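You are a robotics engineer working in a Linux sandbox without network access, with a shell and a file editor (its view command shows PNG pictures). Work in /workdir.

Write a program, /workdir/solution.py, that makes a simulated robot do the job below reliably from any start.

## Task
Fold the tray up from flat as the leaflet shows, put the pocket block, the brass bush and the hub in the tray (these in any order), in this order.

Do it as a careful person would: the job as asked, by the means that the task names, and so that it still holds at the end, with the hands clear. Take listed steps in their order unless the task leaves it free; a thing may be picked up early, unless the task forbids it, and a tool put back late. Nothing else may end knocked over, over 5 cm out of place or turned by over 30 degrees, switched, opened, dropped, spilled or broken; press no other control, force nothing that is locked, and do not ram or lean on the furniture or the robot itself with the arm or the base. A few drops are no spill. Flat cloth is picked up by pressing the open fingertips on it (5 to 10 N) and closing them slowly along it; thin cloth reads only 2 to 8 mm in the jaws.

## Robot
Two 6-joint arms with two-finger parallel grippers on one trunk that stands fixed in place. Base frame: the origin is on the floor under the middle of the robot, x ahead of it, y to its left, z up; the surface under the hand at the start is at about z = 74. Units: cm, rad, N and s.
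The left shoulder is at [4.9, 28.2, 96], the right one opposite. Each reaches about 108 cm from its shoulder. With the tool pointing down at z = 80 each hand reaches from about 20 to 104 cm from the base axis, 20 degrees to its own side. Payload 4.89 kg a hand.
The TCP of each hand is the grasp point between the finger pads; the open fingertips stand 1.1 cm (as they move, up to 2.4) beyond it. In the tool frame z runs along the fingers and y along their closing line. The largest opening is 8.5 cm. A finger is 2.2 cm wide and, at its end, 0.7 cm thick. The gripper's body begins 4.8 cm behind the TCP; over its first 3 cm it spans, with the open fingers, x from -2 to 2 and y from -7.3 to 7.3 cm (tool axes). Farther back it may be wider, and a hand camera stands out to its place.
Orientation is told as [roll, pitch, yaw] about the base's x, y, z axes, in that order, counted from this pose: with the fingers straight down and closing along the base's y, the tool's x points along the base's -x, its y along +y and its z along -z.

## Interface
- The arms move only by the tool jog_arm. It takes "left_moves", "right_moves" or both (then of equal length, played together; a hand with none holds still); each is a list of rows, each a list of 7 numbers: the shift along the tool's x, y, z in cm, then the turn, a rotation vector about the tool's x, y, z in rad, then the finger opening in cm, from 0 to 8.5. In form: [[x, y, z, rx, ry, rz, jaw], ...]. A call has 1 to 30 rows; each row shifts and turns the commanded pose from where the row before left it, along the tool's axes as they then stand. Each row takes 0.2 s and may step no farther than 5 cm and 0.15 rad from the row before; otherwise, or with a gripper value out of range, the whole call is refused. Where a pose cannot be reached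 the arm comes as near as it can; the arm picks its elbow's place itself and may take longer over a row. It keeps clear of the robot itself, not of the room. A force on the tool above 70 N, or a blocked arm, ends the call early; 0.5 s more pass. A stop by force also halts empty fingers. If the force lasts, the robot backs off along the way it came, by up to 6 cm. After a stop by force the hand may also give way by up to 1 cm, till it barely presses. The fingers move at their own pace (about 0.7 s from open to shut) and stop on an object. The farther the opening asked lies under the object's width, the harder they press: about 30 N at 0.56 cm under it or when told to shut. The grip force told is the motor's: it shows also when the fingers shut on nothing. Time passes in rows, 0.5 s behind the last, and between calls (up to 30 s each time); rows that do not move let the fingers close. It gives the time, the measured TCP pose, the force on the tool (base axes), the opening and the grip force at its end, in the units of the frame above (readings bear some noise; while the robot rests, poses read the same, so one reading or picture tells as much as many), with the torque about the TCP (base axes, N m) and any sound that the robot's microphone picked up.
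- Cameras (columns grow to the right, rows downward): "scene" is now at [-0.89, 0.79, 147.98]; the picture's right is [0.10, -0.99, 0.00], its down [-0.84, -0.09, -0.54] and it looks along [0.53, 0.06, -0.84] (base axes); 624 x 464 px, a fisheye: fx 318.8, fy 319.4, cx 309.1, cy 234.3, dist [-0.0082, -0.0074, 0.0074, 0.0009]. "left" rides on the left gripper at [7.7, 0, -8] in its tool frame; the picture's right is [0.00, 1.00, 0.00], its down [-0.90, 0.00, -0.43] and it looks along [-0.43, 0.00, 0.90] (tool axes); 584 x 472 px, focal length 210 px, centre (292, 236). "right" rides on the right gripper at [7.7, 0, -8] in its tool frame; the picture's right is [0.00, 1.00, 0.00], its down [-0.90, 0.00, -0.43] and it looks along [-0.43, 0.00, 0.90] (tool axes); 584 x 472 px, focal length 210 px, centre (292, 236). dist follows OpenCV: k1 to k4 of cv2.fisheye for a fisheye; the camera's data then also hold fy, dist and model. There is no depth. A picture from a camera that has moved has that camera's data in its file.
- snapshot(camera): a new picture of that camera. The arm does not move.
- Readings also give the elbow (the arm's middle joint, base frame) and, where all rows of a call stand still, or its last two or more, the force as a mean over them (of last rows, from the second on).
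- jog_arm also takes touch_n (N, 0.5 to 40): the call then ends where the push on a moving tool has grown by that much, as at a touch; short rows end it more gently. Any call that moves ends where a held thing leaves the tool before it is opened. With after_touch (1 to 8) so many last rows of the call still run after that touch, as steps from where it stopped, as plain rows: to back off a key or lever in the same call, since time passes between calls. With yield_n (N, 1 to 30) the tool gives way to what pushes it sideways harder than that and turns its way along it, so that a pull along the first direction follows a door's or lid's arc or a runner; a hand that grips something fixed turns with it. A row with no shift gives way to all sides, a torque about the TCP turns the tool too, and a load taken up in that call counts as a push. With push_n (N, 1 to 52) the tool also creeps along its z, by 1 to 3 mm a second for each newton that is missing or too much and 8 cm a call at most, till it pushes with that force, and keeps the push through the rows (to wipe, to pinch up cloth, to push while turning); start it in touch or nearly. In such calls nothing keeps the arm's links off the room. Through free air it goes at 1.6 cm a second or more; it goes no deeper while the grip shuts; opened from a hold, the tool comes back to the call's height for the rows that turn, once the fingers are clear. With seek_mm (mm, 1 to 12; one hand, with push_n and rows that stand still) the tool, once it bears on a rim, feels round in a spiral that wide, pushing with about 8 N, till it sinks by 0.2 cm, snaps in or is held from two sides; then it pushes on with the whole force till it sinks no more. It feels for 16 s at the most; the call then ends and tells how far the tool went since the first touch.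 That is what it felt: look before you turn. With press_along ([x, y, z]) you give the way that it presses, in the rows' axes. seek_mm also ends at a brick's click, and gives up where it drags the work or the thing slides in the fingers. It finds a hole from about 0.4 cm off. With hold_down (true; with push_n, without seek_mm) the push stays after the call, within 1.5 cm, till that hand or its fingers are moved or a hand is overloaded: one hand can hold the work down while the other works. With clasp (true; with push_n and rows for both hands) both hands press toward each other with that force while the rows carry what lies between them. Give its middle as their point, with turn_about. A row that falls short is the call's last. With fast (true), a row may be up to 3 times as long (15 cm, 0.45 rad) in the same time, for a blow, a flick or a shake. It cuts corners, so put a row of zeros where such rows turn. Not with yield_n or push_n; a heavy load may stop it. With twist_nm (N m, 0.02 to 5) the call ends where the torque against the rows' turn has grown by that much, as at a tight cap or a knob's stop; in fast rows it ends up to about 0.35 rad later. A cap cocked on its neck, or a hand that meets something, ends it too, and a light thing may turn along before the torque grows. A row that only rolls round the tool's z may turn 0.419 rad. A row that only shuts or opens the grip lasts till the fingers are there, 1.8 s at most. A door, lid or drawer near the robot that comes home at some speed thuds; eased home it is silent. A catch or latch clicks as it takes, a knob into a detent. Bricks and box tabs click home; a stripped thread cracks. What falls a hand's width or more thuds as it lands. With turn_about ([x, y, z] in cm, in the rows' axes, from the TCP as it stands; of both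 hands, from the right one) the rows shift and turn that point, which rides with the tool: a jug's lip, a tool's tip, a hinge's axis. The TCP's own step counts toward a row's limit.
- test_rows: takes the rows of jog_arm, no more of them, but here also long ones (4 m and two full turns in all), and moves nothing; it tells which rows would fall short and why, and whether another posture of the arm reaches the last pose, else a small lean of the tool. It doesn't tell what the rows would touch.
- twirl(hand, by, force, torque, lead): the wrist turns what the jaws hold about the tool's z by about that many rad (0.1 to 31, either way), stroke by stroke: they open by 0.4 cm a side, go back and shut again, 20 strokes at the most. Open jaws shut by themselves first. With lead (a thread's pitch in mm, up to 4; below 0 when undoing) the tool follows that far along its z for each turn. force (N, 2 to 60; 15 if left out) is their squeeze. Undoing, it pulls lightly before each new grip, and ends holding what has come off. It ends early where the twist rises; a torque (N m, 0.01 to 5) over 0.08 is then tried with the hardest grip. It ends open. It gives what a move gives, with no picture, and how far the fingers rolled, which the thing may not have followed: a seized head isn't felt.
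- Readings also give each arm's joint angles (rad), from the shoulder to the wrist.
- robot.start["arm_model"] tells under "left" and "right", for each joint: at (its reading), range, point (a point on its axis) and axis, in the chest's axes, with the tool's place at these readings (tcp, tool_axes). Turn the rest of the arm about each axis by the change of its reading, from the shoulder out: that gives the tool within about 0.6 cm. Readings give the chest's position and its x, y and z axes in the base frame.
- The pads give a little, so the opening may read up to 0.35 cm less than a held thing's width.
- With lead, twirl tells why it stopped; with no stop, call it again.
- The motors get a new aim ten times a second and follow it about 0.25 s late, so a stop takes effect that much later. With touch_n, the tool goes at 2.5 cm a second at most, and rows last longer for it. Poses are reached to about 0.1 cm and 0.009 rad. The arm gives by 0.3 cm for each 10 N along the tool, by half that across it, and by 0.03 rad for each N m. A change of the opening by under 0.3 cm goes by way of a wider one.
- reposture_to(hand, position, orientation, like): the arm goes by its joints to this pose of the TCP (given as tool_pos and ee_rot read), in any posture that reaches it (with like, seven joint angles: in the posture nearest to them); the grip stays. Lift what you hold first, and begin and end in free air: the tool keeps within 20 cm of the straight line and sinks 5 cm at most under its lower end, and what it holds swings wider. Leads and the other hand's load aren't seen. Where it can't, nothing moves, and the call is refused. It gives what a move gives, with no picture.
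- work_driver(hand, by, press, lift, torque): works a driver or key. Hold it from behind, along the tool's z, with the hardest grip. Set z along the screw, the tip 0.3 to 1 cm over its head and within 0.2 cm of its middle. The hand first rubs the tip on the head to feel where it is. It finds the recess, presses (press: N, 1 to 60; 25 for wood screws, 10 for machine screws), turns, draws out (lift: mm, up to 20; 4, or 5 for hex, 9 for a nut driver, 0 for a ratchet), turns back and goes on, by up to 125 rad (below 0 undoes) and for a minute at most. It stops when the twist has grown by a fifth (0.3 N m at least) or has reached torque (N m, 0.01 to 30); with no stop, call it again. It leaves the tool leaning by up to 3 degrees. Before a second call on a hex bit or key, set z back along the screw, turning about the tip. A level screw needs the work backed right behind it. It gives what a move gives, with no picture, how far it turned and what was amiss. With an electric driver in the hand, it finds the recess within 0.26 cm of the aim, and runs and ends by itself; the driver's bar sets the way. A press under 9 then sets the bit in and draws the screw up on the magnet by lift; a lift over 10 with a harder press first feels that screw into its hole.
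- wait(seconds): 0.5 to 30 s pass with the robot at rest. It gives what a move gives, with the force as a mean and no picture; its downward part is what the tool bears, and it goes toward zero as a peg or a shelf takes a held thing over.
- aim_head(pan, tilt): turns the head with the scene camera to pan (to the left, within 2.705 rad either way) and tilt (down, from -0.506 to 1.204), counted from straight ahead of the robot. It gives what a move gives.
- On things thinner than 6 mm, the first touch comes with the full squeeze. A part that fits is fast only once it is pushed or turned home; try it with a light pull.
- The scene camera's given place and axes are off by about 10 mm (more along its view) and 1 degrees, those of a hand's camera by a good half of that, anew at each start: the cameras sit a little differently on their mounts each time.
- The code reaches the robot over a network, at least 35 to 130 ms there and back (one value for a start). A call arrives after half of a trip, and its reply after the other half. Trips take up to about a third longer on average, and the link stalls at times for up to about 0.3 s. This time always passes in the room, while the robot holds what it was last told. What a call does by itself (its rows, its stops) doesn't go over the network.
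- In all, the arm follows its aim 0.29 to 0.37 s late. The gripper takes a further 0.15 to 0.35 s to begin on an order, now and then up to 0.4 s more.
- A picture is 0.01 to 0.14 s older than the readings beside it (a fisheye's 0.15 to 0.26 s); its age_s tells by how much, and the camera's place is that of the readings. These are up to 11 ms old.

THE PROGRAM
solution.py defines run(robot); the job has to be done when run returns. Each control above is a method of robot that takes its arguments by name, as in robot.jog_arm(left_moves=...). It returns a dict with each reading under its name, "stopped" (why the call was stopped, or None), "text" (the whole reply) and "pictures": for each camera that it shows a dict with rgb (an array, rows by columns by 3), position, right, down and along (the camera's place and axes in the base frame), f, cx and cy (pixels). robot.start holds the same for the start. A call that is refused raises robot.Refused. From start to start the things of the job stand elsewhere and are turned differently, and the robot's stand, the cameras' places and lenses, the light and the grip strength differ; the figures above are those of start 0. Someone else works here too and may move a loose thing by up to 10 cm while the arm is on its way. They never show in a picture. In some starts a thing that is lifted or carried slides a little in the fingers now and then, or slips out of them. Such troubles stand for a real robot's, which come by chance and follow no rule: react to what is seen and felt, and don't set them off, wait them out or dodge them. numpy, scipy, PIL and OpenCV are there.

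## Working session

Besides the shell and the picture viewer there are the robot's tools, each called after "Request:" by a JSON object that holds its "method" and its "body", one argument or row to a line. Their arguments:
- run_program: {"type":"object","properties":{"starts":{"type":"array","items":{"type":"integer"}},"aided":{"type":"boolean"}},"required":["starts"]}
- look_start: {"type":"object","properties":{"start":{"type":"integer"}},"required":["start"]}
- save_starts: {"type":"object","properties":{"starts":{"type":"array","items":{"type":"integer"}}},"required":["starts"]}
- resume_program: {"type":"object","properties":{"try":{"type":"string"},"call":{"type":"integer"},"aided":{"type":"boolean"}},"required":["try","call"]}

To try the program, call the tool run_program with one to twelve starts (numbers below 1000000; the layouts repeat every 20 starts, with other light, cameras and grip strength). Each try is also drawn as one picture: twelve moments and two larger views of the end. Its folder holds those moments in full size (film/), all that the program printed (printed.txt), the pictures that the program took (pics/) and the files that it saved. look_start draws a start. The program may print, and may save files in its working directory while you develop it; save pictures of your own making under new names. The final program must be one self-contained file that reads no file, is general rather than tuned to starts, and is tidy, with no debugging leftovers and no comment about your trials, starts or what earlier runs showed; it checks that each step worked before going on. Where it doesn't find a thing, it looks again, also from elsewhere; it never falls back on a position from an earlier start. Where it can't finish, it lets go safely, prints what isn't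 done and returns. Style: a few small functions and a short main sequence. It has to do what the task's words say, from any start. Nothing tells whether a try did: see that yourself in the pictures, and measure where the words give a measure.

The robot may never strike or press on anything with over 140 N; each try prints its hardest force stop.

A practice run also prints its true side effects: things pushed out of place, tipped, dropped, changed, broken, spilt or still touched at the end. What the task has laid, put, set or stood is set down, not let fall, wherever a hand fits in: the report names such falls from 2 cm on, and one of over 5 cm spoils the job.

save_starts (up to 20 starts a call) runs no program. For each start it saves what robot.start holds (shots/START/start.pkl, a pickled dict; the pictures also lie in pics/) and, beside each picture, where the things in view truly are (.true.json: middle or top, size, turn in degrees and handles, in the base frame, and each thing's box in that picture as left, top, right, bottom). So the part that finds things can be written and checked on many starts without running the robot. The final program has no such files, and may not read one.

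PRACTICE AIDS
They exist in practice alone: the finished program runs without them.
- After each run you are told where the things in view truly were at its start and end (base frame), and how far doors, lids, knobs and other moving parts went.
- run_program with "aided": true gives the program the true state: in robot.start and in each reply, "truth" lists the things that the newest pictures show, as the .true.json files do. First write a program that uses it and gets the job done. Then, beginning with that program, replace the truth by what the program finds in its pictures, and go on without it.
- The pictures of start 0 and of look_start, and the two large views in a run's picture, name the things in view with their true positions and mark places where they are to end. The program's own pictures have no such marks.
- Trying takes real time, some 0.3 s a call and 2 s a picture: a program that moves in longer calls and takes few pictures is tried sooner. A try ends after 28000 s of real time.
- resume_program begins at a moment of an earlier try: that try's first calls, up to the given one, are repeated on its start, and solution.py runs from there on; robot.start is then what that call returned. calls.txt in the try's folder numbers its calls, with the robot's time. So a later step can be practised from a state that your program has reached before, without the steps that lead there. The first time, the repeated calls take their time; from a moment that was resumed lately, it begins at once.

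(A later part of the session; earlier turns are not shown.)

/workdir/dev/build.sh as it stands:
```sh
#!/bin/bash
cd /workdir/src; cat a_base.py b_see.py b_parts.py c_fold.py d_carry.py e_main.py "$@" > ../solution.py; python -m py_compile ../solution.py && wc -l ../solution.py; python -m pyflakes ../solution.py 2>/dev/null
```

```bash
cd /workdir && cat src/d_carry.py src/e_main.py; cat src/z_log.py
```

```text
# ---------------------------------------------------------------- carrying

CARRY = 7.5  # height of a part's foot on its way over the tray's wall
HOVER = 11.0  # height for a first look at a part
WORK_AREA = np.array(  # points within a finger's margin of the blank and of where fingers come down beside it
    [[x, y, 0] for x in np.arange(-4.6, 4.7, 1.15) for y in np.arange(-20.5, 21, 1)]
    + [[x, y, 0] for x in np.linspace(-10.3, 10.3, 21) for y in np.arange(-14.5, 15, 1)]
    + [[s * x, s * y, 0] for s in (-1, 1) for x, y in ((12, 0), (13.6, 0), (0, 22.4), (0, 24))])


def upright(origin, yaw):
    """A frame with this heading or the opposite one, whichever keeps the wrist untwisted."""
    return Frame(origin, (yaw + 90) % 180 - 90)


def gripping(part, place, height, jaw=0.0):
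    """The pose that holds a part with its foot this high over a place."""
    return *place.tip([0, 0, height + part.grip], jaw=part.width)[:2], jaw


def holds(arms, hand):
    return arms.aim[hand][2] == 0 and arms.width(hand) > 1.5


def loosen(arms, hand):
    arms.move({hand: arms.shifted(hand, 0, min(arms.width(hand) + 1.6, 8.5))}, rows=5)


def grip_place(eyes, part):
    """The part's place, turned so that the jaws have room beside it."""
    if not part.round:
        return upright(part.place.origin, part.place.yaw)

    def room(place):
        fingers = place.world([[x, y, 0] for x in (-1.1, 1.1) for y in (-4, -2, 2, 4)])
        walls = np.abs((np.abs(eyes.tray.local(fingers)[:, :2]) - [6.2, 10.6]).max(axis=1)).min()
        others = [other.distance(fingers) for other in eyes.parts if other is not part and other.place]
        return min(walls, 2.5, *others)
    return max((upright(part.place.origin, eyes.tray.yaw + turn) for turn in (0, 90, 45, -45)), key=room)


def search(arms, eyes, part):
    """Look for a part with the head, then with each hand from several places."""
    tray = eyes.tray
    arms.travel({hand: parked(tray, hand) for hand in HANDS})
    if any(part.spot(view, eyes.table) for view in eyes.scan()):
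        return
    for least in (0.78, 0.6):
        for hand in HANDS:
            for x, y in ((50, 36), (58, 22), (58, 4), (42, 12)):
                lookout = Frame([x, tray.origin[1] + y * SIDE[hand], eyes.table], 0)
                arms.travel({hand: lookout.tip([0, 0, 20], jaw=8.5)})
                found = part.spot(eyes.view(hand), eyes.table, least)
                if found:
                    break
            arms.travel({hand: parked(tray, hand)})
            if found:
                return
    raise Trouble(f"the {part.name} is nowhere to be seen")


def hover(arms, eyes, part, hand, lowest):
    """Come down over a part in stages, following it by eye; returns the last picture of it."""
    height = HOVER
    for _ in range(3 * TRIES):
        place = grip_place(eyes, part)
        arms.travel({hand: gripping(part, place, height, 8.5)})
        view = eyes.view(hand)
        seen = part.spot(view, eyes.table, least=0.6)
        if not seen or np.linalg.norm(part.place.origin - place.origin) > 1.5:
            rise(arms, eyes.tray, hand)
            height = HOVER
            if not seen:
                search(arms, eyes, part)
        elif height > lowest:
            height = lowest
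        else:
            return view
    raise Trouble(f"the {part.name} cannot be followed")


def choose_hand(arms, eyes, part):
    """The hand nearer to a part; the other gets out of the way."""
    if part.place is None:
        search(arms, eyes, part)
    hand = min(HANDS, key=lambda hand: np.linalg.norm(part.place.origin - arms.base[hand]))
    arms.travel({OTHER[hand]: parked(eyes.tray, OTHER[hand])})
    return hand


def pick_up(arms, eyes, part, hand):
    hover(arms, eyes, part, hand, 6)
    place = grip_place(eyes, part)
    arms.travel({hand: gripping(part, place, 5.5, 2 * part.half[1] + 2)})
    if arms.lower(hand, 5.5, force=8, step=0.5) and arms.fingertip(hand)[2] > eyes.table + part.grip + 1:
        raise Trouble(f"the fingers met something on their way to the {part.name}")
    arms.move({hand: arms.shifted(hand, 0, 0.0)}, rows=7)
    if not holds(arms, hand):
        raise Trouble(f"the fingers missed the {part.name}")
    part.place = place
    arms.move({hand: [gripping(part, place, height) for height in (1, CARRY)]}, rows=3, carrying=True)
    if not holds(arms, hand):
        raise Trouble(f"the {part.name} slipped out")


def set_down(arms, hand, part, place, tray):
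    """Lower a held part onto a place until it bears, then let go and rise."""
    arms.travel({hand: gripping(part, place, CARRY)}, carrying=True)
    touched = arms.lower(hand, CARRY - 1.8, force=6, step=0.5) or arms.lower(hand, 2.6, force=4)
    if not holds(arms, hand):
        raise Trouble(f"the {part.name} slipped out")
    if not touched or arms.fingertip(hand)[2] > place.origin[2] + part.grip + 2:
        raise Trouble(f"the {part.name} did not come to rest where it should")
    loosen(arms, hand)
    part.place = Frame([*place.origin[:2], tray.origin[2]], place.yaw)
    arms.move({hand: [arms.shifted(hand, height * UP) for height in (3, 11)]}, rows=3)


def carry(arms, eyes, part, hand, destination):
    """Move a part to destination(); if that fails with the part in hand, put it back."""
    pick_up(arms, eyes, part, hand)
    try:
        set_down(arms, hand, part, destination(), eyes.tray)
    except Trouble:
        if holds(arms, hand):
            rise_to = eyes.table + part.grip + CARRY - arms.fingertip(hand)[2]
            arms.move({hand: arms.shifted(hand, rise_to * UP)}, carrying=True)
            set_down(arms, hand, part, part.place, eyes.tray)
        raise


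def free_spot(eyes, part, view):
    """Bare table near a part and clear of the folding."""
    work = eyes.tray.world(WORK_AREA)
    bare = view.table | (grown(part.silhouette(view, part.place), 11) > 0)
    for margin in (2, 1):
        around = np.vstack([drum(share * (part.half.max() + margin), 0, 0) for share in (0.3, 0.65, 1)])
        for shift in np.vstack([drum(radius, 0, 0)[::2] for radius in (3, 4.5, 6, 8, 10, 13)]):
            place = Frame(part.place.origin + shift, part.place.yaw)
            if part.distance(work, place) > 3 and view.sample(bare, place.world(around)).all():
                return place
    raise Trouble(f"there is no room to move the {part.name} aside")


def make_room(arms, eyes):
    """Move aside any part that lies where the fingers or the card have to pass."""
    for part in eyes.parts:
        if part.place and part.distance(eyes.tray.world(WORK_AREA)) < 1.5:
            hand = choose_hand(arms, eyes, part)
            spot = free_spot(eyes, part, hover(arms, eyes, part, hand, HOVER))
            carry(arms, eyes, part, hand, lambda: spot)
            withdraw(arms, eyes.tray, *HANDS)


# ---------------------------------------------------------------- the steps; each tells if it worked

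def survey(arms, eyes):
    """Find the blank, feel the table's height and calibrate the hand cameras on the blank."""
    for view in eyes.scan():
        eyes.spot_parts(view)
        tray = find_blank(view, eyes.table)
        if tray:
            break
    else:
        arms.travel({hand: parked(Frame([0, 0, eyes.table], 0), hand) for hand in HANDS})
        return False
    eyes.tray = tray
    withdraw(arms, tray, *HANDS)
    tray.slide([eyes.view(hand) for hand in HANDS], far=True)
    hand = "left" if tray.origin[1] > 0 else "right"
    arms.travel({OTHER[hand]: tray.tip([0, -22 * SIDE[hand], CLEAR])})
    arms.travel({hand: [tray.tip([0, 3 * SIDE[hand], z]) for z in (CLEAR, 4)]})
    touched = arms.lower(hand, 2.5, step=0.5) or arms.lower(hand, 4)
    contact = arms.fingertip(hand)
    withdraw(arms, tray, hand)
    if touched:
        eyes.table = tray.origin[2] = contact[2] - CARD
    views = []
    for turned in (True, False):
        arms.travel({hand: tray.tip([0, 12 * SIDE[hand], CLEAR], crosswise(hand)) if turned else post(tray, hand)
                     for hand in HANDS})
        views += [(hand, eyes.view(hand)) for hand in HANDS]
    tray.slide([view for _, view in views[-2:]])
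    mounts = calibrate(tray, views)
    if not (touched and tray.covers(contact) and min(agreement(tray, [view]) for _, view in views) > 0.8):
        eyes.table = TABLE
        arms.travel({hand: parked(tray, hand) for hand in HANDS})
        return False
    eyes.mounts = mounts
    for _, view in views:
        eyes.spot_parts(view)
    return True


def review(arms, eyes, hand, groups):
    """Take both hands away, the working one first, and see how these hinges stay."""
    withdraw(arms, eyes.tray, hand)
    withdraw(arms, eyes.tray, OTHER[hand])
    eyes.follow_tray(HANDS, groups)


def raise_wall(arms, eyes, d):
    tray = eyes.tray
    hand = "left" if d * tray.yaw > 0 else "right"
    if tray.angle["wall", d] < 70:
        make_room(arms, eyes)
        hold_floor(arms, eyes, OTHER[hand], (-3 * d, -SIDE[hand]), brace=(6 * d, 0))
        fold_wall(arms, tray, hand, d)
        review(arms, eyes, hand, [])
    return tray.angle["wall", d] >= 70


def turn_in_ears(arms, eyes, hand):
    tray, s = eyes.tray, SIDE[hand]

    def open_ears():
        return [d for d in (-1, 1) if tray.angle["ear", d, s] < 70]
    if open_ears():
        make_room(arms, eyes)
        hold_floor(arms, eyes, OTHER[hand], (0, -2.5 * s), load=20)
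        for d in open_ears():
            fold_ear(arms, tray, hand, d)
        review(arms, eyes, hand, EARS[hand])
    return not open_ears()


def raise_end(arms, eyes, hand):
    tray, s = eyes.tray, SIDE[hand]
    if tray.angle["outer", s] < 38:
        make_room(arms, eyes)
        hold_floor(arms, eyes, OTHER[hand], (0, -2.5 * s), brace=(0, 4 * s))
        stand_flap(arms, tray, hand)
        review(arms, eyes, hand, ENDS[hand])
    return tray.angle["outer", s] >= 38


def lock_end(arms, eyes, hand):
    tray, s, helper = eyes.tray, SIDE[hand], OTHER[hand]
    if not raise_end(arms, eyes, hand):
        return False
    walls_loose = tray.angle["outer", -s] < 80
    if walls_loose:
        hold_ears(arms, eyes, helper)
    else:
        hold_floor(arms, eyes, helper, (0, -2.5 * s), brace=(0, 4 * s))
    if tray.angle["top", s] < 40:
        crease_flap(arms, tray, hand)
        withdraw(arms, tray, hand)
        eyes.check_tray(hand, ENDS[hand], pinned=not walls_loose)
        if tray.angle["top", s] < 40:
            return False
    arms.clicks = 0
    hook_flap(arms, tray, hand)
    if walls_loose:  # a wall pressed past upright would get under the end's top strip and prop it up
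        arms.move({helper: on_ears(tray, helper, 5.1)}, rows=3)
    pinch_flap(arms, tray, hand)
    withdraw(arms, tray, hand)
    eyes.check_tray(hand, ENDS[hand], pinned=not walls_loose)
    if tray.angle["outer", s] < 80:
        return False
    height = seat_flap(arms, tray, hand)
    locked = arms.clicks >= 2 or height < 5.42
    if locked and walls_loose:
        arms.move({helper: on_ears(tray, helper, 4.4)}, rows=5)
    review(arms, eyes, hand, ENDS[hand])
    return locked and tray.angle["outer", s] > 80


def seen_inside(arms, eyes, hand):
    """Look into the tray from above; returns the parts that lie on its floor."""
    tray = eyes.tray
    arms.travel({hand: tray.tip([3, 0, CLEAR], jaw=8.5)})
    view = eyes.view(hand)
    return [part for part in eyes.parts
            if part.spot(view, eyes.table, least=0.6) and tray.covers(part.place.origin, margin=1.2)]


def stow(arms, eyes, part):
    tray, hand = eyes.tray, choose_hand(arms, eyes, part)

    def berth():
        for _ in range(TRIES):
            arms.travel({hand: gripping(part, Frame(tray.world([*part.berth, CARD]), tray.yaw), CARRY)},
                        carrying=True)
            if eyes.follow_tray([hand]):
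                return Frame(tray.world([*part.berth, CARD]), tray.yaw)
        raise Trouble("the tray does not lie still")
    carry(arms, eyes, part, hand, berth)
    return part in seen_inside(arms, eyes, hand)


def inspect(arms, eyes):
    """Check that the walls still stand, and that every part is in, fetching any that is not."""
    tray = eyes.tray
    withdraw(arms, tray, *HANDS)
    eyes.follow_tray(HANDS, ALL_GROUPS)
    arms.travel({"left": parked(tray, "left")})
    inside = seen_inside(arms, eyes, "right")
    filled = all([part in inside or stow(arms, eyes, part) for part in eyes.parts])
    return filled and all(tray.angle[panel, side] > 80 for panel in ("wall", "outer") for side in (-1, 1))


def let_go(arms, eyes):
    """Set down whatever a hand still holds and lift both hands out of the work."""
    for hand in sorted(HANDS, key=lambda hand: -arms.fingertip(hand)[2]):
        try:
            if holds(arms, hand):
                arms.lower(hand, max(arms.fingertip(hand)[2] - eyes.table, 0.5))
                loosen(arms, hand)
            rise(arms, Frame([0, 0, eyes.table], 0), hand)
        except Trouble as trouble:
            print(f"letting go with the {hand} hand: {trouble}")


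def persist(arms, eyes, name, step, *what):
    """Repeat a step until it has worked, drawing back after each mishap."""
    for attempt in range(TRIES):
        try:
            if attempt and step is not survey:
                withdraw(arms, eyes.tray, *HANDS)
                eyes.follow_tray(HANDS, ALL_GROUPS)
            if step(arms, eyes, *what):
                return True
            print(f"{name}: not done yet")
        except Trouble as trouble:
            print(f"{name}: {trouble}")
        let_go(arms, eyes)
    return False


def run(robot):
    arms, eyes = Arms(robot), Eyes(robot)
    steps = [("find the blank", survey),
             ("fold up the front wall", raise_wall, -1), ("fold up the back wall", raise_wall, 1),
             *((f"turn in the {hand} ears", turn_in_ears, hand) for hand in HANDS),
             *((f"stand up the {hand} end", raise_end, hand) for hand in HANDS),
             *((f"roll over and lock the {hand} end", lock_end, hand) for hand in HANDS),
             *((f"put the {part.name} in the tray", stow, part) for part in eyes.parts),
             ("check the filled tray", inspect)]
    undone = [step[0] for step in steps]
    try:
        for name, step, *what in steps:
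            if persist(arms, eyes, name, step, *what):
                undone.remove(name)
            elif step is not stow:  # a part that cannot be had does not hold up the others
                break
        if eyes.tray:
            arms.travel({hand: parked(eyes.tray, hand) for hand in HANDS})
    except Trouble as trouble:
        print(f"The hands could not draw back: {trouble}")
    print("Not done: " + "; ".join(undone) if steps[-1][0] in undone else "The tray is folded and filled.")


import pickle, sys, traceback
SHORT={'front wall':('wall',-1),'back wall':('wall',1),'left front ear':('ear',-1,1),'left back ear':('ear',1,1),'right front ear':('ear',-1,-1),'right back ear':('ear',1,-1),'left outer wall':('outer',1),'left wall top':('top',1),'left inner wall':('inner',1),'right outer wall':('outer',-1),'right wall top':('top',-1),'right inner wall':('inner',-1)}
LOG=[]; G={'n':0}; TRACE=open('trace.txt','w')
def fm(v,d): return ' '.join(f'{x:.{d}f}' for x in v)
def say(*a): print(*a,file=TRACE)
def who(): return '/'.join(f.name for f in traceback.extract_stack()[:-2] if f.filename==who.__code__.co_filename and f.name not in('run','persist','move','jog','<lambda>','<genexpr>','<listcomp>','travel','_w'))[-42:]
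def things(r):
    tr=r.get('truth',[]); return {t['name']:t for t in (tr if isinstance(tr,list) else tr['things'])}
_jog=Arms.jog
def jog(self,track,**o):
    cmd={h:track[h][-1] if h in track else self.aim[h] for h in HANDS}; c0=self.clicks
    s=_jog(self,track,**o); G['n']+=1
    f=G['eyes'].tray or Frame([0,0,74],0)
    out=f"{G['n']:3d} {self.reply['time']:.0f}s {who()}"
    for h in HANDS:
        F=self.force(h)
        if h in track or np.linalg.norm(F)>3:
            out+=f" |{h[0].upper() if h in track else h[0]} c {fm(f.local(cmd[h][0]+cmd[h][1][:,2]*finger_reach(self.width(h))),2)} t {fm(f.local(self.fingertip(h)),2)} F {fm(F@f.axes,0)} w {self.width(h):.2f}/{self.reply[h+'_gripper_force']:.0f}"
    L=[l for l in self.reply['text'].split('\n') if not l.startswith(('left_','right_','time','chest','head','stopped','truth')) and 'joints allow' not in l]
    say(out,('STOP '+s[:110]) if s else '',' '.join(L)[:150])
    return s
Arms.jog=jog
def view(self,camera):
    G['eyes']=self; G['n']+=1
    r=self.robot.snapshot(camera=camera); T=things(r); G['T']={**G['T'],**T} if G.get('last')==G['n']-1 else T; G['last']=G['n']
    LOG.append(dict(n=G['n'],tag=who(),cam=camera,pic=r['pictures'][camera],truth=T,mount=self.mounts.get(camera,np.zeros(6)),state=self.tray and self.tray.state,table=self.table))
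    return View(r['pictures'][camera],self.table,self.mounts.get(camera,np.zeros(6)))
Eyes.view=view
_fit=fit_tray
def fit_tray(tray,view):
    q=_fit(tray,view); T=G['T']; t=T.get('tray'); a=tray.angle
    out=f"{G['n']:3d} SEE {who()} q {q:.2f} at {fm(tray.state[:3],1)}"
    if t: out+=f" err {fm(tray.origin[:2]-t['centre'][:2],2)} "+' '.join(f"{v[0][0]}{''.join('+' if x>0 else '-' for x in w[1:])}={a[w]:.0f}/{T['tray '+k]['now']:.0f}" for k,v in SHORT.items() if 'tray '+k in T for w in [v if t['yaw']<0 else (v[0],*[-x for x in v[1:]])] if max(abs(a[w]),T['tray '+k]['now'])>3)
    else: out+=' '+fm(tray.state[3:],0)
    say(out); return q
_spot=Part.spot
def spot(self,view,table,least=0.78):
    ok=_spot(self,view,table,least); t=G['T'].get(self.name)
    if least<0.78 or (ok and t and np.linalg.norm(self.place.origin[:2]-t['centre'][:2])>1):
        say(f"{G['n']:3d} PART {self.name} {ok} fits {fm(sorted([c[0] for c in self.candidates(view,table)])[::-1][:3],2)}",self.place and fm(self.place.origin[:2],1),t and self.place and f"err {fm(self.place.origin[:2]-t['centre'][:2],2)} yaw {(self.place.yaw-t['yaw']+90)%180-90:.0f} z {t['centre'][2]} tilt {t.get('tilt')}")
    return ok
Part.spot=spot
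_run=run
def run(robot):
    for name in ('wait','aim_head'):
        def _w(f=getattr(robot,name),**k): G['n']+=1; return f(**k)
        try: setattr(robot,name,_w)
        except Exception: pass
    try: _run(robot)
    finally:
        say('table',G['eyes'].table,G['eyes'].mounts); TRACE.close(); pickle.dump(LOG,open('log.pkl','wb'))
```

```bash
cd /workdir && cp -r src dev/src_v4 && dev/build.sh && grep -n "truth\|open(\|pickle" solution.py; awk 'length>120' solution.py | head
```

```text
1220 ../solution.py
```

Request:
{"method": "run_program", "body": {
  "starts": [100,101,102,103,104,105],
  "aided": false
}}

```text
start 100: the program ran to its end; ended at 661 s after 305 calls; force stops 0; side effects: none; picture: runs/047_start100/film.png
truly, at the start (base frame, cm): tray middle [62.6, 6.7, 74.1], turned -107.0 degrees; pocket block middle [63.9, 34.2, 75.1], turned -90.0 degrees; tray inside top [63.0, 6.6, 74.3], turned -107.0 degrees; brass bush middle [76.1, -9.9, 75.6], turned 118.0 degrees; hub middle [62.8, -21.3, 75.3], turned 105.0 degrees; tray left inner wall middle [68.2, 25.0, 74.1], turned to 0.0 degrees (shut 90.0, open 0.0); tray left wall top middle [67.4, 22.3, 74.1], turned to 0.0 degrees (shut 90.0, open 0.0); tray right inner wall middle [57.0, -11.6, 74.1], turned to 0.0 degrees (shut 90.0, open 0.0); tray left outer wall middle [66.5, 19.5, 74.1], turned to 0.0 degrees (shut 90.0, open 0.0); tray right wall top middle [57.8, -8.8, 74.1], turned to 0.0 degrees (shut 90.0, open 0.0); tray left front ear middle [58.3, 21.9, 74.1], turned to 0.0 degrees (shut 90.0, open 0.0); tray left back ear middle [74.7, 16.8, 74.1], turned to 0.0 degrees (shut 90.0, open 0.0); tray right back ear middle [66.9, -8.4, 74.1], turned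 to 0.0 degrees (shut 90.0, open 0.0); tray right outer wall middle [58.7, -6.1, 74.1], turned to 0.0 degrees (shut 90.0, open 0.0); tray right front ear middle [50.5, -3.4, 74.1], turned to 0.0 degrees (shut 90.0, open 0.0); duct tape middle [89.0, 58.0, 76.4], turned -90.0 degrees
truly, at the end (base frame, cm): tray middle [62.3, 6.3, 74.1], turned -108.0 degrees; pocket block middle [63.9, 10.4, 75.4], turned 162.0 degrees; tray inside top [62.7, 6.1, 74.3], turned -108.0 degrees; brass bush middle [64.1, 1.1, 75.9], turned 118.0 degrees; hub middle [59.2, 2.6, 75.6], turned 105.0 degrees; tray right wall top middle [59.2, -3.8, 79.2], turned to 89.2 degrees (shut 90.0, open 0.0); tray right outer wall middle [59.1, -4.1, 76.7], turned to 89.4 degrees (shut 90.0, open 0.0); tray right front ear middle [55.9, -2.7, 76.6], turned to 89.5 degrees (shut 90.0, open 0.0); tray right back ear middle [62.6, -4.9, 76.7], turned to 89.5 degrees (shut 90.0, open 0.0); tray right inner wall middle [59.3, -3.4, 76.7], turned to 90.0 degrees (shut 90.0, open 0.0); tray left wall top middle [65.5, 16.3, 79.2], turned to 89.9 degrees (shut 90.0, open 0.0); tray left outer wall middle [65.6, 16.6, 76.7], turned to 89.4 degrees (shut 90.0, open 0.0); tray left inner wall middle [65.4, 15.9, 76.7], turned to 89.3 degrees (shut 90.0, open 0.0); tray left back ear middle [68.9, 15.2, 76.7], turned to 89.5 degrees (shut 90.0, open 0.0); tray front wall middle [56.5, 8.1, 76.7], turned to 89.5 degrees (shut 90.0, open 0.0); tray back wall middle [68.4, 4.4, 76.7], turned to 86.5 degrees (shut 90.0, open 0.0)
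truly, parts that move: tray left inner wall turns from 90 (shut) to 0 (open) degrees: 0 at the start, 0 to 99.3 on the way, 89.3 at the end; tray left wall top turns from 90 (shut) to 0 (open) degrees: 0 at the start, 0 to 98.5 on the way, 89.9 at the end; tray right inner wall turns from 90 (shut) to 0 (open) degrees: 0 at the start, 0 to 109.3 on the way, 90 at the end; tray left outer wall turns from 90 (shut) to 0 (open) degrees: 0 at the start, -0.2 to 90.5 on the way, 89.4 at the end; tray right wall top turns from 90 (shut) to 0 (open) degrees: 0 at the start, 0 to 98.3 on the way, 89.2 at the end; tray left front ear turns from 90 (shut) to 0 (open) degrees: 0 at the start, -1.2 to 151.4 on the way, 89.5 at the end; tray left back ear turns from 90 (shut) to 0 (open) degrees: 0 at the start, 0 to 153 on the way, 89.5 at the end; tray right back ear turns from 90 (shut) to 0 (open) degrees: 0 at the start, 0 to 150.7 on the way, 89.5 at the end
The tray is folded and filled.

start 101: the program ran to its end; ended at 625 s after 306 calls; force stops 0; side effects: none; picture: runs/047_start101/film.png
truly, at the start (base frame, cm): tray middle [54.4, 12.5, 74.1], turned 65.0 degrees; pocket block middle [64.8, 43.0, 75.1], turned 46.0 degrees; tray inside top [54.0, 12.7, 74.3], turned 65.0 degrees; brass bush middle [46.6, -31.1, 75.6], turned 125.0 degrees; hub middle [72.8, -17.4, 75.3], turned -170.0 degrees; tray right inner wall middle [62.5, 29.8, 74.1], turned to 0.0 degrees (shut 90.0, open 0.0); tray right wall top middle [61.3, 27.3, 74.1], turned to 0.0 degrees (shut 90.0, open 0.0); tray right outer wall middle [60.1, 24.7, 74.1], turned to 0.0 degrees (shut 90.0, open 0.0); tray right back ear middle [52.2, 28.1, 74.1], turned to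 0.0 degrees (shut 90.0, open 0.0); tray right front ear middle [67.8, 20.8, 74.1], turned to 0.0 degrees (shut 90.0, open 0.0); tray back wall middle [46.5, 16.3, 74.1], turned to 0.0 degrees (shut 90.0, open 0.0); tray front wall middle [62.2, 8.8, 74.1], turned to 0.0 degrees (shut 90.0, open 0.0); tray left front ear middle [56.5, -3.1, 74.1], turned to 0.0 degrees (shut 90.0, open 0.0); tray left inner wall middle [46.2, -4.7, 74.1], turned to 0.0 degrees (shut 90.0, open 0.0); tray left wall top middle [47.4, -2.2, 74.1], turned to 0.0 degrees (shut 90.0, open 0.0); tray left outer wall middle [48.6, 0.4, 74.1], turned to 0.0 degrees (shut 90.0, open 0.0)
truly, at the end (base frame, cm): tray middle [54.1, 12.6, 74.1], turned 63.0 degrees; pocket block middle [56.3, 16.6, 75.4], turned -27.0 degrees; tray inside top [53.8, 12.8, 74.3], turned 63.0 degrees; brass bush middle [55.0, 7.5, 75.9], turned 125.0 degrees; hub middle [50.3, 9.6, 75.6], turned -170.0 degrees; tray left wall top middle [49.4, 3.2, 79.2], turned to 89.0 degrees (shut 90.0, open 0.0); tray left front ear middle [52.5, 1.6, 76.6], turned to 89.5 degrees (shut 90.0, open 0.0); tray left outer wall middle [49.3, 2.9, 76.7], turned to 89.4 degrees (shut 90.0, open 0.0); tray right wall top middle [58.8, 22.0, 79.2], turned to 93.7 degrees (shut 90.0, open 0.0); tray left inner wall middle [49.6, 3.5, 76.7], turned to 90.2 degrees (shut 90.0, open 0.0); tray right outer wall middle [59.0, 22.3, 76.7], turned to 89.4 degrees (shut 90.0, open 0.0); tray left back ear middle [46.3, 4.7, 76.6], turned to 89.5 degrees (shut 90.0, open 0.0); tray right inner wall middle [58.6, 21.7, 76.7], turned to 85.5 degrees (shut 90.0, open 0.0); tray right front ear middle [61.9, 20.4, 76.6], turned to 89.5 degrees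 (shut 90.0, open 0.0); tray back wall middle [48.6, 15.4, 76.7], turned to 88.8 degrees (shut 90.0, open 0.0); tray front wall middle [59.7, 9.8, 76.7], turned to 89.0 degrees (shut 90.0, open 0.0)
truly, parts that move: tray right inner wall turns from 90 (shut) to 0 (open) degrees: 0 at the start, 0 to 99.1 on the way, 85.5 at the end; tray right wall top turns from 90 (shut) to 0 (open) degrees: 0 at the start, 0 to 99.9 on the way, 93.7 at the end; tray right outer wall turns from 90 (shut) to 0 (open) degrees: 0 at the start, -0.1 to 90.5 on the way, 89.4 at the end; tray right back ear turns from 90 (shut) to 0 (open) degrees: 0 at the start, -0.1 to 152.1 on the way, 89.5 at the end; tray right front ear turns from 90 (shut) to 0 (open) degrees: 0 at the start, -0.1 to 152.1 on the way, 89.5 at the end; tray back wall turns from 90 (shut) to 0 (open) degrees: 0 at the start, 0 to 134.1 on the way, 88.8 at the end; tray front wall turns from 90 (shut) to 0 (open) degrees: 0 at the start, 0 to 134 on the way, 89 at the end; tray left front ear turns from 90 (shut) to 0 (open) degrees: 0 at the start, -0.2 to 146.8 on the way, 89.5 at the end
The tray is folded and filled.

start 102: the program ran to its end; ended at 632 s after 305 calls; force stops 0; side effects: none; picture: runs/047_start102/film.png
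truly, at the start (base frame, cm): tray middle [58.9, 5.1, 74.1], turned -115.0 degrees; pocket block middle [59.9, 41.1, 75.1], turned 36.0 degrees; tray inside top [59.3, 5.0, 74.3], turned -115.0 degrees; brass bush middle [66.8, -32.1, 75.6], turned 154.0 degrees; hub middle [67.7, -23.1, 75.3], turned 56.0 degrees; tray left inner wall middle [67.0, 22.5, 74.1], turned to 0.0 degrees (shut 90.0, open 0.0); tray left wall top middle [65.8, 19.9, 74.1], turned to 0.0 degrees (shut 90.0, open 0.0); tray left outer wall middle [64.6, 17.3, 74.1], turned to 0.0 degrees (shut 90.0, open 0.0); tray left back ear middle [72.3, 13.5, 74.1], turned to 0.0 degrees (shut 90.0, open 0.0); tray left front ear middle [56.7, 20.7, 74.1], turned to 0.0 degrees (shut 90.0, open 0.0); tray right back ear middle [61.1, -10.4, 74.1], turned to 0.0 degrees (shut 90.0, open 0.0); tray leaflet middle [88.2, -10.4, 87.3], turned -75.0 degrees; tray right inner wall middle [50.8, -12.2, 74.1], turned to 0.0 degrees (shut 90.0, open 0.0); sticky notes middle [95.0, -41.0, 74.5], turned -76.0 degrees; tray right wall top middle [52.0, -9.6, 74.1], turned to 0.0 degrees (shut 90.0, open 0.0); tray back wall middle [66.8, 1.5, 74.1], turned to 0.0 degrees (shut 90.0, open 0.0)
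truly, at the end (base frame, cm): tray middle [58.8, 5.0, 74.1], turned -115.0 degrees; pocket block middle [61.0, 9.0, 75.4], turned -25.0 degrees; tray inside top [59.2, 4.8, 74.3], turned -115.0 degrees; brass bush middle [59.8, -0.4, 75.9], turned 154.0 degrees; hub middle [55.1, 2.0, 75.6], turned 56.0 degrees; tray right wall top middle [54.3, -4.5, 79.2], turned to 90.6 degrees (shut 90.0, open 0.0); tray right back ear middle [57.5, -6.0, 76.7], turned to 89.5 degrees (shut 90.0, open 0.0); tray right outer wall middle [54.2, -4.8, 76.7], turned to 89.4 degrees (shut 90.0, open 0.0); tray right inner wall middle [54.5, -4.2, 76.7], turned to 88.6 degrees (shut 90.0, open 0.0); tray left wall top middle [63.3, 14.5, 79.2], turned to 89.2 degrees (shut 90.0, open 0.0); tray right front ear middle [51.2, -3.0, 76.6], turned to 89.5 degrees (shut 90.0, open 0.0); tray left outer wall middle [63.5, 14.8, 76.7], turned to 89.4 degrees (shut 90.0, open 0.0); tray left inner wall middle [63.2, 14.2, 76.7], turned to 90.0 degrees (shut 90.0, open 0.0); tray left back ear middle [66.5, 13.0, 76.7], turned to 89.5 degrees (shut 90.0, open 0.0); tray front wall middle [53.2, 7.7, 76.7], turned to 89.2 degrees (shut 90.0, open 0.0); duct tape middle [84.0, 53.0, 76.4], turned -90.0 degrees
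truly, parts that move: tray left inner wall turns from 90 (shut) to 0 (open) degrees: 0 at the start, 0 to 106.7 on the way, 90 at the end; tray left wall top turns from 90 (shut) to 0 (open) degrees: 0 at the start, 0 to 98.4 on the way, 89.2 at the end; tray left outer wall turns from 90 (shut) to 0 (open) degrees: 0 at the start, -0.1 to 90.3 on the way, 89.4 at the end; tray left back ear turns from 90 (shut) to 0 (open) degrees: 0 at the start, 0 to 151 on the way, 89.5 at the end; tray left front ear turns from 90 (shut) to 0 (open) degrees: 0 at the start, -2 to 149 on the way, 89.5 at the end; tray right back ear turns from 90 (shut) to 0 (open) degrees: 0 at the start, 0 to 148.4 on the way, 89.5 at the end; tray right inner wall turns from 90 (shut) to 0 (open) degrees: 0 at the start, 0 to 109.1 on the way, 88.6 at the end; tray right wall top turns from 90 (shut) to 0 (open) degrees: 0 at the start, 0 to 98.7 on the way, 90.6 at the end
The tray is folded and filled.

start 103: the program ran to its end; ended at 646 s after 303 calls; force stops 0; side effects: none; picture: runs/047_start103/film.png
truly, at the start (base frame, cm): tray middle [61.4, -7.9, 74.1], turned -113.0 degrees; pocket block middle [72.9, 22.6, 75.1], turned 42.0 degrees; tray inside top [61.8, -8.1, 74.3], turned -113.0 degrees; brass bush middle [56.0, -32.4, 75.6], turned -64.0 degrees; hub middle [56.2, -40.6, 75.3], turned -20.0 degrees; tray left front ear middle [58.5, 7.6, 74.1], turned to 0.0 degrees (shut 90.0, open 0.0); tray left wall top middle [67.6, 7.1, 74.1], turned to 0.0 degrees (shut 90.0, open 0.0); tray left inner wall middle [68.7, 9.7, 74.1], turned to 0.0 degrees (shut 90.0, open 0.0); tray left outer wall middle [66.5, 4.4, 74.1], turned to 0.0 degrees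 (shut 90.0, open 0.0); tray front wall middle [53.3, -4.6, 74.1], turned to 0.0 degrees (shut 90.0, open 0.0); tray left back ear middle [74.4, 1.0, 74.1], turned to 0.0 degrees (shut 90.0, open 0.0); tray right inner wall middle [54.0, -25.6, 74.1], turned to 0.0 degrees (shut 90.0, open 0.0); tray right back ear middle [64.2, -23.4, 74.1], turned to 0.0 degrees (shut 90.0, open 0.0); tray right wall top middle [55.1, -23.0, 74.1], turned to 0.0 degrees (shut 90.0, open 0.0); tray right outer wall middle [56.2, -20.3, 74.1], turned to 0.0 degrees (shut 90.0, open 0.0); tray back wall middle [69.4, -11.3, 74.1], turned to 0.0 degrees (shut 90.0, open 0.0)
truly, at the end (base frame, cm): tray middle [61.2, -8.3, 74.1], turned -112.0 degrees; pocket block middle [62.9, -4.2, 75.4], turned -22.0 degrees; tray inside top [61.6, -8.4, 74.3], turned -112.0 degrees; brass bush middle [62.6, -13.3, 75.9], turned -65.0 degrees; hub middle [57.7, -11.6, 75.6], turned -110.0 degrees; tray right wall top middle [57.3, -18.0, 79.2], turned to 93.5 degrees (shut 90.0, open 0.0); tray right outer wall middle [57.1, -18.3, 76.7], turned to 89.4 degrees (shut 90.0, open 0.0); tray right back ear middle [60.5, -19.4, 76.7], turned to 89.5 degrees (shut 90.0, open 0.0); tray right inner wall middle [57.4, -17.7, 76.7], turned to 85.6 degrees (shut 90.0, open 0.0); tray right front ear middle [54.1, -16.7, 76.6], turned to 89.5 degrees (shut 90.0, open 0.0); tray left wall top middle [65.2, 1.5, 79.2], turned to 89.1 degrees (shut 90.0, open 0.0); tray left outer wall middle [65.3, 1.8, 76.7], turned to 89.4 degrees (shut 90.0, open 0.0); tray left inner wall middle [65.0, 1.1, 76.7], turned to 90.1 degrees (shut 90.0, open 0.0); tray left back ear middle [68.4, 0.1, 76.7], turned to 89.5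 degrees (shut 90.0, open 0.0); tray front wall middle [55.5, -6.0, 76.7], turned to 90.0 degrees (shut 90.0, open 0.0); tray back wall middle [67.0, -10.6, 76.7], turned to 87.7 degrees (shut 90.0, open 0.0)
truly, parts that move: tray left front ear turns from 90 (shut) to 0 (open) degrees: 0 at the start, 0 to 151.7 on the way, 89.5 at the end; tray left wall top turns from 90 (shut) to 0 (open) degrees: 0 at the start, 0 to 98.6 on the way, 89.1 at the end; tray left inner wall turns from 90 (shut) to 0 (open) degrees: 0 at the start, 0 to 100 on the way, 90.1 at the end; tray left outer wall turns from 90 (shut) to 0 (open) degrees: 0 at the start, -0.2 to 90.5 on the way, 89.4 at the end; tray front wall turns from 90 (shut) to 0 (open) degrees: 0 at the start, 0 to 134 on the way, 90 at the end; tray left back ear turns from 90 (shut) to 0 (open) degrees: 0 at the start, -1.3 to 148.3 on the way, 89.5 at the end; tray right inner wall turns from 90 (shut) to 0 (open) degrees: 0 at the start, 0 to 100 on the way, 85.6 at the end; tray right back ear turns from 90 (shut) to 0 (open) degrees: 0 at the start, -1.3 to 150.8 on the way, 89.5 at the end
The tray is folded and filled.

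start 104: the program ran to its end; ended at 630 s after 304 calls; force stops 0; side effects: none; picture: runs/047_start104/film.png
truly, at the start (base frame, cm): tray middle [58.2, -3.8, 74.1], turned -88.0 degrees; pocket block middle [58.0, 29.7, 75.1], turned -92.0 degrees; tray inside top [58.6, -3.7, 74.3], turned -88.0 degrees; brass bush middle [41.8, -29.3, 75.6], turned 44.0 degrees; hub middle [53.8, -32.4, 75.3], turned -133.0 degrees; tray left back ear middle [66.2, 9.8, 74.1], turned to 0.0 degrees (shut 90.0, open 0.0); tray left wall top middle [57.5, 12.5, 74.1], turned to 0.0 degrees (shut 90.0, open 0.0); tray left inner wall middle [57.4, 15.3, 74.1], turned to 0.0 degrees (shut 90.0, open 0.0); tray left outer wall middle [57.7, 9.6, 74.1], turned to 0.0 degrees (shut 90.0, open 0.0); tray leaflet middle [83.0, -5.7, 87.3], turned -85.0 degrees; tray back wall middle [66.9, -3.4, 74.1], turned to 0.0 degrees (shut 90.0, open 0.0); tray left front ear middle [49.1, 9.1, 74.1], turned to 0.0 degrees (shut 90.0, open 0.0); tray right inner wall middle [59.0, -22.9, 74.1], turned to 0.0 degrees (shut 90.0, open 0.0); tray right wall top middle [58.9, -20.0, 74.1], turned to 0.0 degrees (shut 90.0, open 0.0); tray right front ear middle [50.2, -17.3, 74.1], turned to 0.0 degrees (shut 90.0, open 0.0); tray front wall middle [49.5, -4.1, 74.1], turned to 0.0 degrees (shut 90.0, open 0.0)
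truly, at the end (base frame, cm): tray middle [58.0, -4.1, 74.1], turned -87.0 degrees; pocket block middle [57.8, 0.4, 75.4], turned -177.0 degrees; tray inside top [58.4, -4.0, 74.3], turned -87.0 degrees; brass bush middle [61.3, -8.4, 75.9], turned 45.0 degrees; hub middle [56.1, -8.6, 75.6], turned -133.0 degrees; tray left wall top middle [57.5, 6.4, 79.2], turned to 91.7 degrees (shut 90.0, open 0.0); tray right wall top middle [58.5, -14.6, 79.2], turned to 91.6 degrees (shut 90.0, open 0.0); tray right front ear middle [55.1, -14.7, 76.5], turned to 89.5 degrees (shut 90.0, open 0.0); tray left outer wall middle [57.4, 6.8, 76.7], turned to 89.4 degrees (shut 90.0, open 0.0); tray right outer wall middle [58.5, -14.9, 76.7], turned to 89.4 degrees (shut 90.0, open 0.0); tray left inner wall middle [57.5, 6.1, 76.7], turned to 87.5 degrees (shut 90.0, open 0.0); tray right inner wall middle [58.5, -14.2, 76.7], turned to 87.6 degrees (shut 90.0, open 0.0); tray left back ear middle [61.0, 6.6, 76.7], turned to 89.5 degrees (shut 90.0, open 0.0); tray right back ear middle [62.0, -14.4, 76.7], turned to 89.5 degrees (shut 90.0, open 0.0); tray front wall middle [51.9, -4.4, 76.7], turned to 90.6 degrees (shut 90.0, open 0.0); duct tape middle [79.0, 53.0, 76.4], turned -90.0 degrees
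truly, parts that move: tray left back ear turns from 90 (shut) to 0 (open) degrees: 0 at the start, 0 to 150.7 on the way, 89.5 at the end; tray left wall top turns from 90 (shut) to 0 (open) degrees: 0 at the start, 0 to 98.5 on the way, 91.7 at the end; tray left inner wall turns from 90 (shut) to 0 (open) degrees: 0 at the start, 0 to 99.4 on the way, 87.5 at the end; tray left outer wall turns from 90 (shut) to 0 (open) degrees: 0 at the start, -0.2 to 90.5 on the way, 89.4 at the end; tray back wall turns from 90 (shut) to 0 (open) degrees: 0 at the start, 0 to 133.6 on the way, 87.9 at the end; tray left front ear turns from 90 (shut) to 0 (open) degrees: 0 at the start, -0.3 to 148.9 on the way, 89.5 at the end; tray right inner wall turns from 90 (shut) to 0 (open) degrees: 0 at the start, 0 to 106.4 on the way, 87.6 at the end; tray right wall top turns from 90 (shut) to 0 (open) degrees: 0 at the start, 0 to 99.5 on the way, 91.6 at the end
The tray is folded and filled.

start 105: the program ran to its end; ended at 659 s after 303 calls; force stops 0; side effects: none; picture: runs/047_start105/film.png
truly, at the start (base frame, cm): tray middle [66.0, -9.9, 74.1], turned -123.0 degrees; pocket block middle [83.4, 14.9, 75.1], turned 101.0 degrees; tray inside top [66.4, -10.1, 74.3], turned -123.0 degrees; brass bush middle [61.9, -41.4, 75.6], turned -86.0 degrees; hub middle [70.4, -34.2, 75.3], turned 157.0 degrees; tray left front ear middle [66.1, 5.9, 74.1], turned to 0.0 degrees (shut 90.0, open 0.0); tray right back ear middle [66.0, -25.6, 74.1], turned to 0.0 degrees (shut 90.0, open 0.0); tray front wall middle [58.7, -5.1, 74.1], turned to 0.0 degrees (shut 90.0, open 0.0); tray right inner wall middle [55.6, -25.9, 74.1], turned to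 0.0 degrees (shut 90.0, open 0.0); tray right wall top middle [57.2, -23.5, 74.1], turned to 0.0 degrees (shut 90.0, open 0.0); tray left outer wall middle [73.4, 1.3, 74.1], turned to 0.0 degrees (shut 90.0, open 0.0); tray left wall top middle [74.9, 3.8, 74.1], turned to 0.0 degrees (shut 90.0, open 0.0); tray left inner wall middle [76.5, 6.1, 74.1], turned to 0.0 degrees (shut 90.0, open 0.0); tray leaflet middle [92.6, -22.1, 87.3], turned -99.0 degrees; tray right outer wall middle [58.7, -21.1, 74.1], turned to 0.0 degrees (shut 90.0, open 0.0); tray back wall middle [73.3, -14.6, 74.1], turned to 0.0 degrees (shut 90.0, open 0.0)
truly, at the end (base frame, cm): tray middle [65.7, -10.5, 74.1], turned -124.0 degrees; pocket block middle [68.1, -7.0, 75.4], turned 146.0 degrees; tray inside top [66.1, -10.7, 74.3], turned -124.0 degrees; brass bush middle [66.0, -15.8, 75.9], turned -86.0 degrees; hub middle [61.5, -13.0, 75.6], turned 158.0 degrees; tray right wall top middle [59.9, -19.2, 79.2], turned to 92.7 degrees (shut 90.0, open 0.0); tray right back ear middle [62.8, -21.2, 76.7], turned to 89.5 degrees (shut 90.0, open 0.0); tray right outer wall middle [59.7, -19.5, 76.7], turned to 89.4 degrees (shut 90.0, open 0.0); tray right inner wall middle [60.1, -18.9, 76.7], turned to 86.5 degrees (shut 90.0, open 0.0); tray right front ear middle [57.0, -17.3, 76.6], turned to 89.5 degrees (shut 90.0, open 0.0); tray left front ear middle [68.7, 0.2, 76.6], turned to 89.5 degrees (shut 90.0, open 0.0); tray left wall top middle [71.6, -1.7, 79.2], turned to 91.6 degrees (shut 90.0, open 0.0); tray front wall middle [60.6, -7.0, 76.7], turned to 89.4 degrees (shut 90.0, open 0.0); tray left outer wall middle [71.8, -1.5, 76.7], turned to 89.4 degrees (shut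 90.0, open 0.0); tray left inner wall middle [71.4, -2.1, 76.7], turned to 87.6 degrees (shut 90.0, open 0.0); tray left back ear middle [74.5, -3.7, 76.7], turned to 89.5 degrees (shut 90.0, open 0.0)
truly, parts that move: tray left front ear turns from 90 (shut) to 0 (open) degrees: 0 at the start, -1.1 to 150.4 on the way, 89.5 at the end; tray right back ear turns from 90 (shut) to 0 (open) degrees: 0 at the start, 0 to 146.9 on the way, 89.5 at the end; tray front wall turns from 90 (shut) to 0 (open) degrees: 0 at the start, 0 to 134.7 on the way, 89.4 at the end; tray right inner wall turns from 90 (shut) to 0 (open) degrees: 0 at the start, 0 to 100.4 on the way, 86.5 at the end; tray right wall top turns from 90 (shut) to 0 (open) degrees: 0 at the start, 0 to 98.5 on the way, 92.7 at the end; tray left outer wall turns from 90 (shut) to 0 (open) degrees: 0 at the start, -0.1 to 90.6 on the way, 89.4 at the end; tray left wall top turns from 90 (shut) to 0 (open) degrees: 0 at the start, 0 to 99.1 on the way, 91.6 at the end; tray left inner wall turns from 90 (shut) to 0 (open) degrees: 0 at the start, 0 to 107.9 on the way, 87.6 at the end
The tray is folded and filled.
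```

View /workdir/runs/047_start101/film.png

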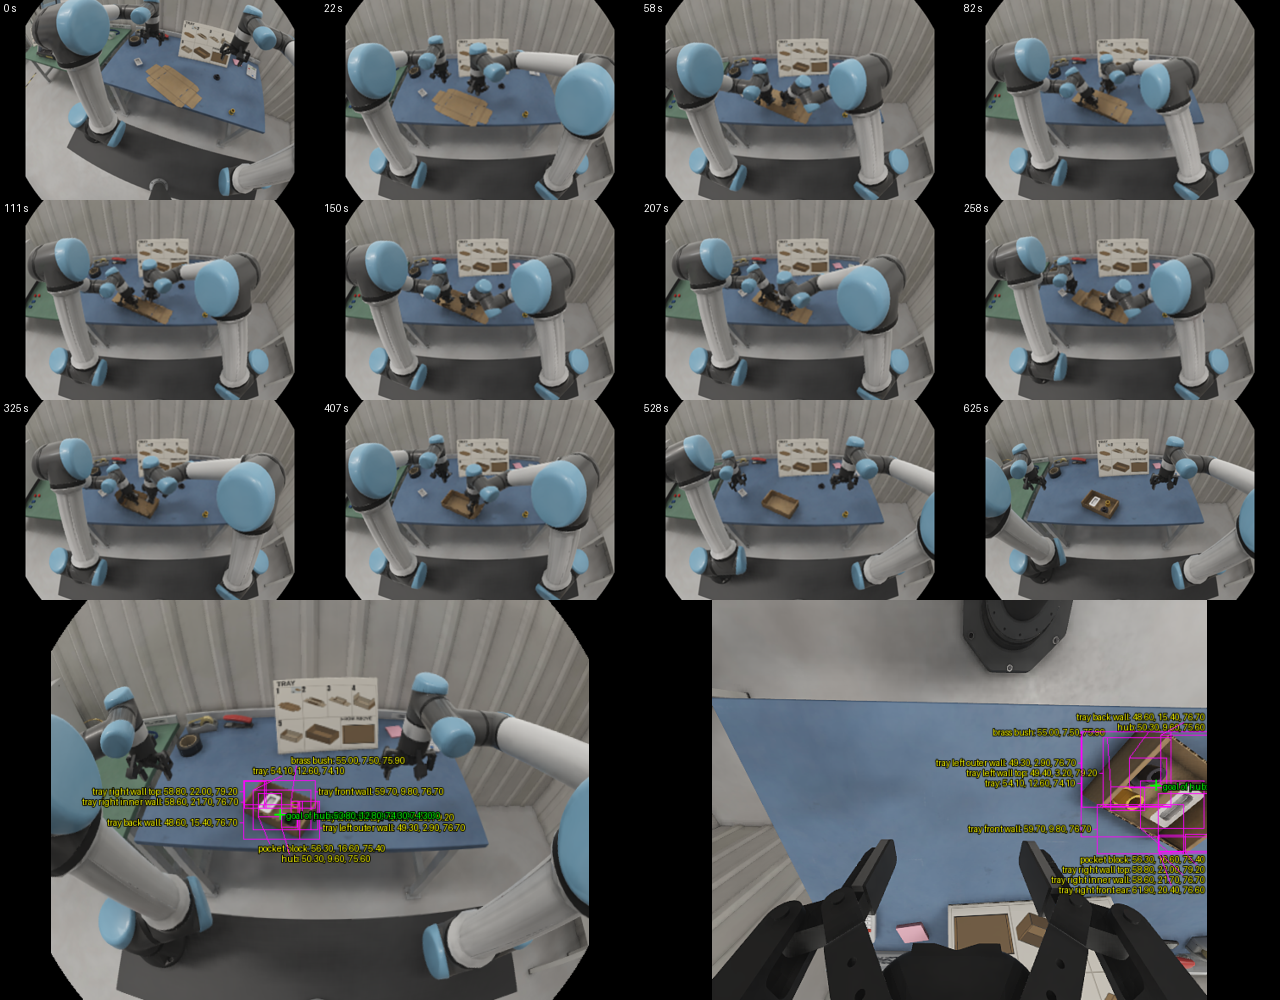

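```bash
cd /workdir; ls runs/047_start101 runs/047_start101/film; ls runs/047_start101/pics | tail -5; for s in 100 101 102 103 104 105; do echo $s; cat runs/047_start$s/printed.txt; done; head -20 runs/047_start101/calls.txt | cut -c1-200
```

```text
runs/047_start101:
calls.txt
film
film.png
pics
printed.txt
solution.py

runs/047_start101/film:
00_0s.png
01_22s.png
02_58s.png
03_82s.png
04_111s.png
05_150s.png
06_207s.png
07_258s.png
08_325s.png
09_407s.png
10_528s.png
11_625s.png
345_left.png
346_right.json
346_right.png
350_right.json
350_right.png
100
The tray is folded and filled.
101
The tray is folded and filled.
102
The tray is folded and filled.
103
The tray is folded and filled.
104
The tray is folded and filled.
105
The tray is folded and filled.
1 1.3 s aim_head
2 1.3 s snapshot
3 3.6 s jog_arm
4 3.7 s snapshot
5 3.8 s snapshot
6 5.7 s jog_arm
7 7.8 s jog_arm
8 9.4 s jog_arm
9 11.8 s jog_arm
10 13.4 s jog_arm
11 14.9 s jog_arm
12 18.2 s jog_arm
13 18.2 s snapshot
14 18.3 s snapshot
15 21.6 s jog_arm
16 21.7 s snapshot
17 21.7 s snapshot
18 24.3 s jog_arm
19 24.4 s snapshot
20 26.1 s jog_arm
```

```bash
cd /workdir && cat > dev/ends.py <<'EOF'
import sys,glob,cv2,numpy as np
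ims=[]
for r in sys.argv[1:]:
    d=glob.glob(f'/workdir/runs/*_start{r}')[-1] if '_' not in r else '/workdir/runs/'+r
    f=sorted(glob.glob(d+'/pics/*_right.png'))[-1]
    im=cv2.imread(f)[90:390,110:480]
    im=cv2.resize(im,None,fx=1.4,fy=1.4,interpolation=cv2.INTER_CUBIC)
    cv2.putText(im,r,(5,22),0,0.8,(0,255,255),2); ims.append(im)
while len(ims)%3: ims.append(np.zeros_like(ims[0]))
cv2.imwrite('/workdir/mine/ends.png',np.vstack([np.hstack(ims[i:i+3]) for i in range(0,len(ims),3)]))
EOF
python dev/ends.py 100 101 102 103 104 105
```

```text
(no output)
```

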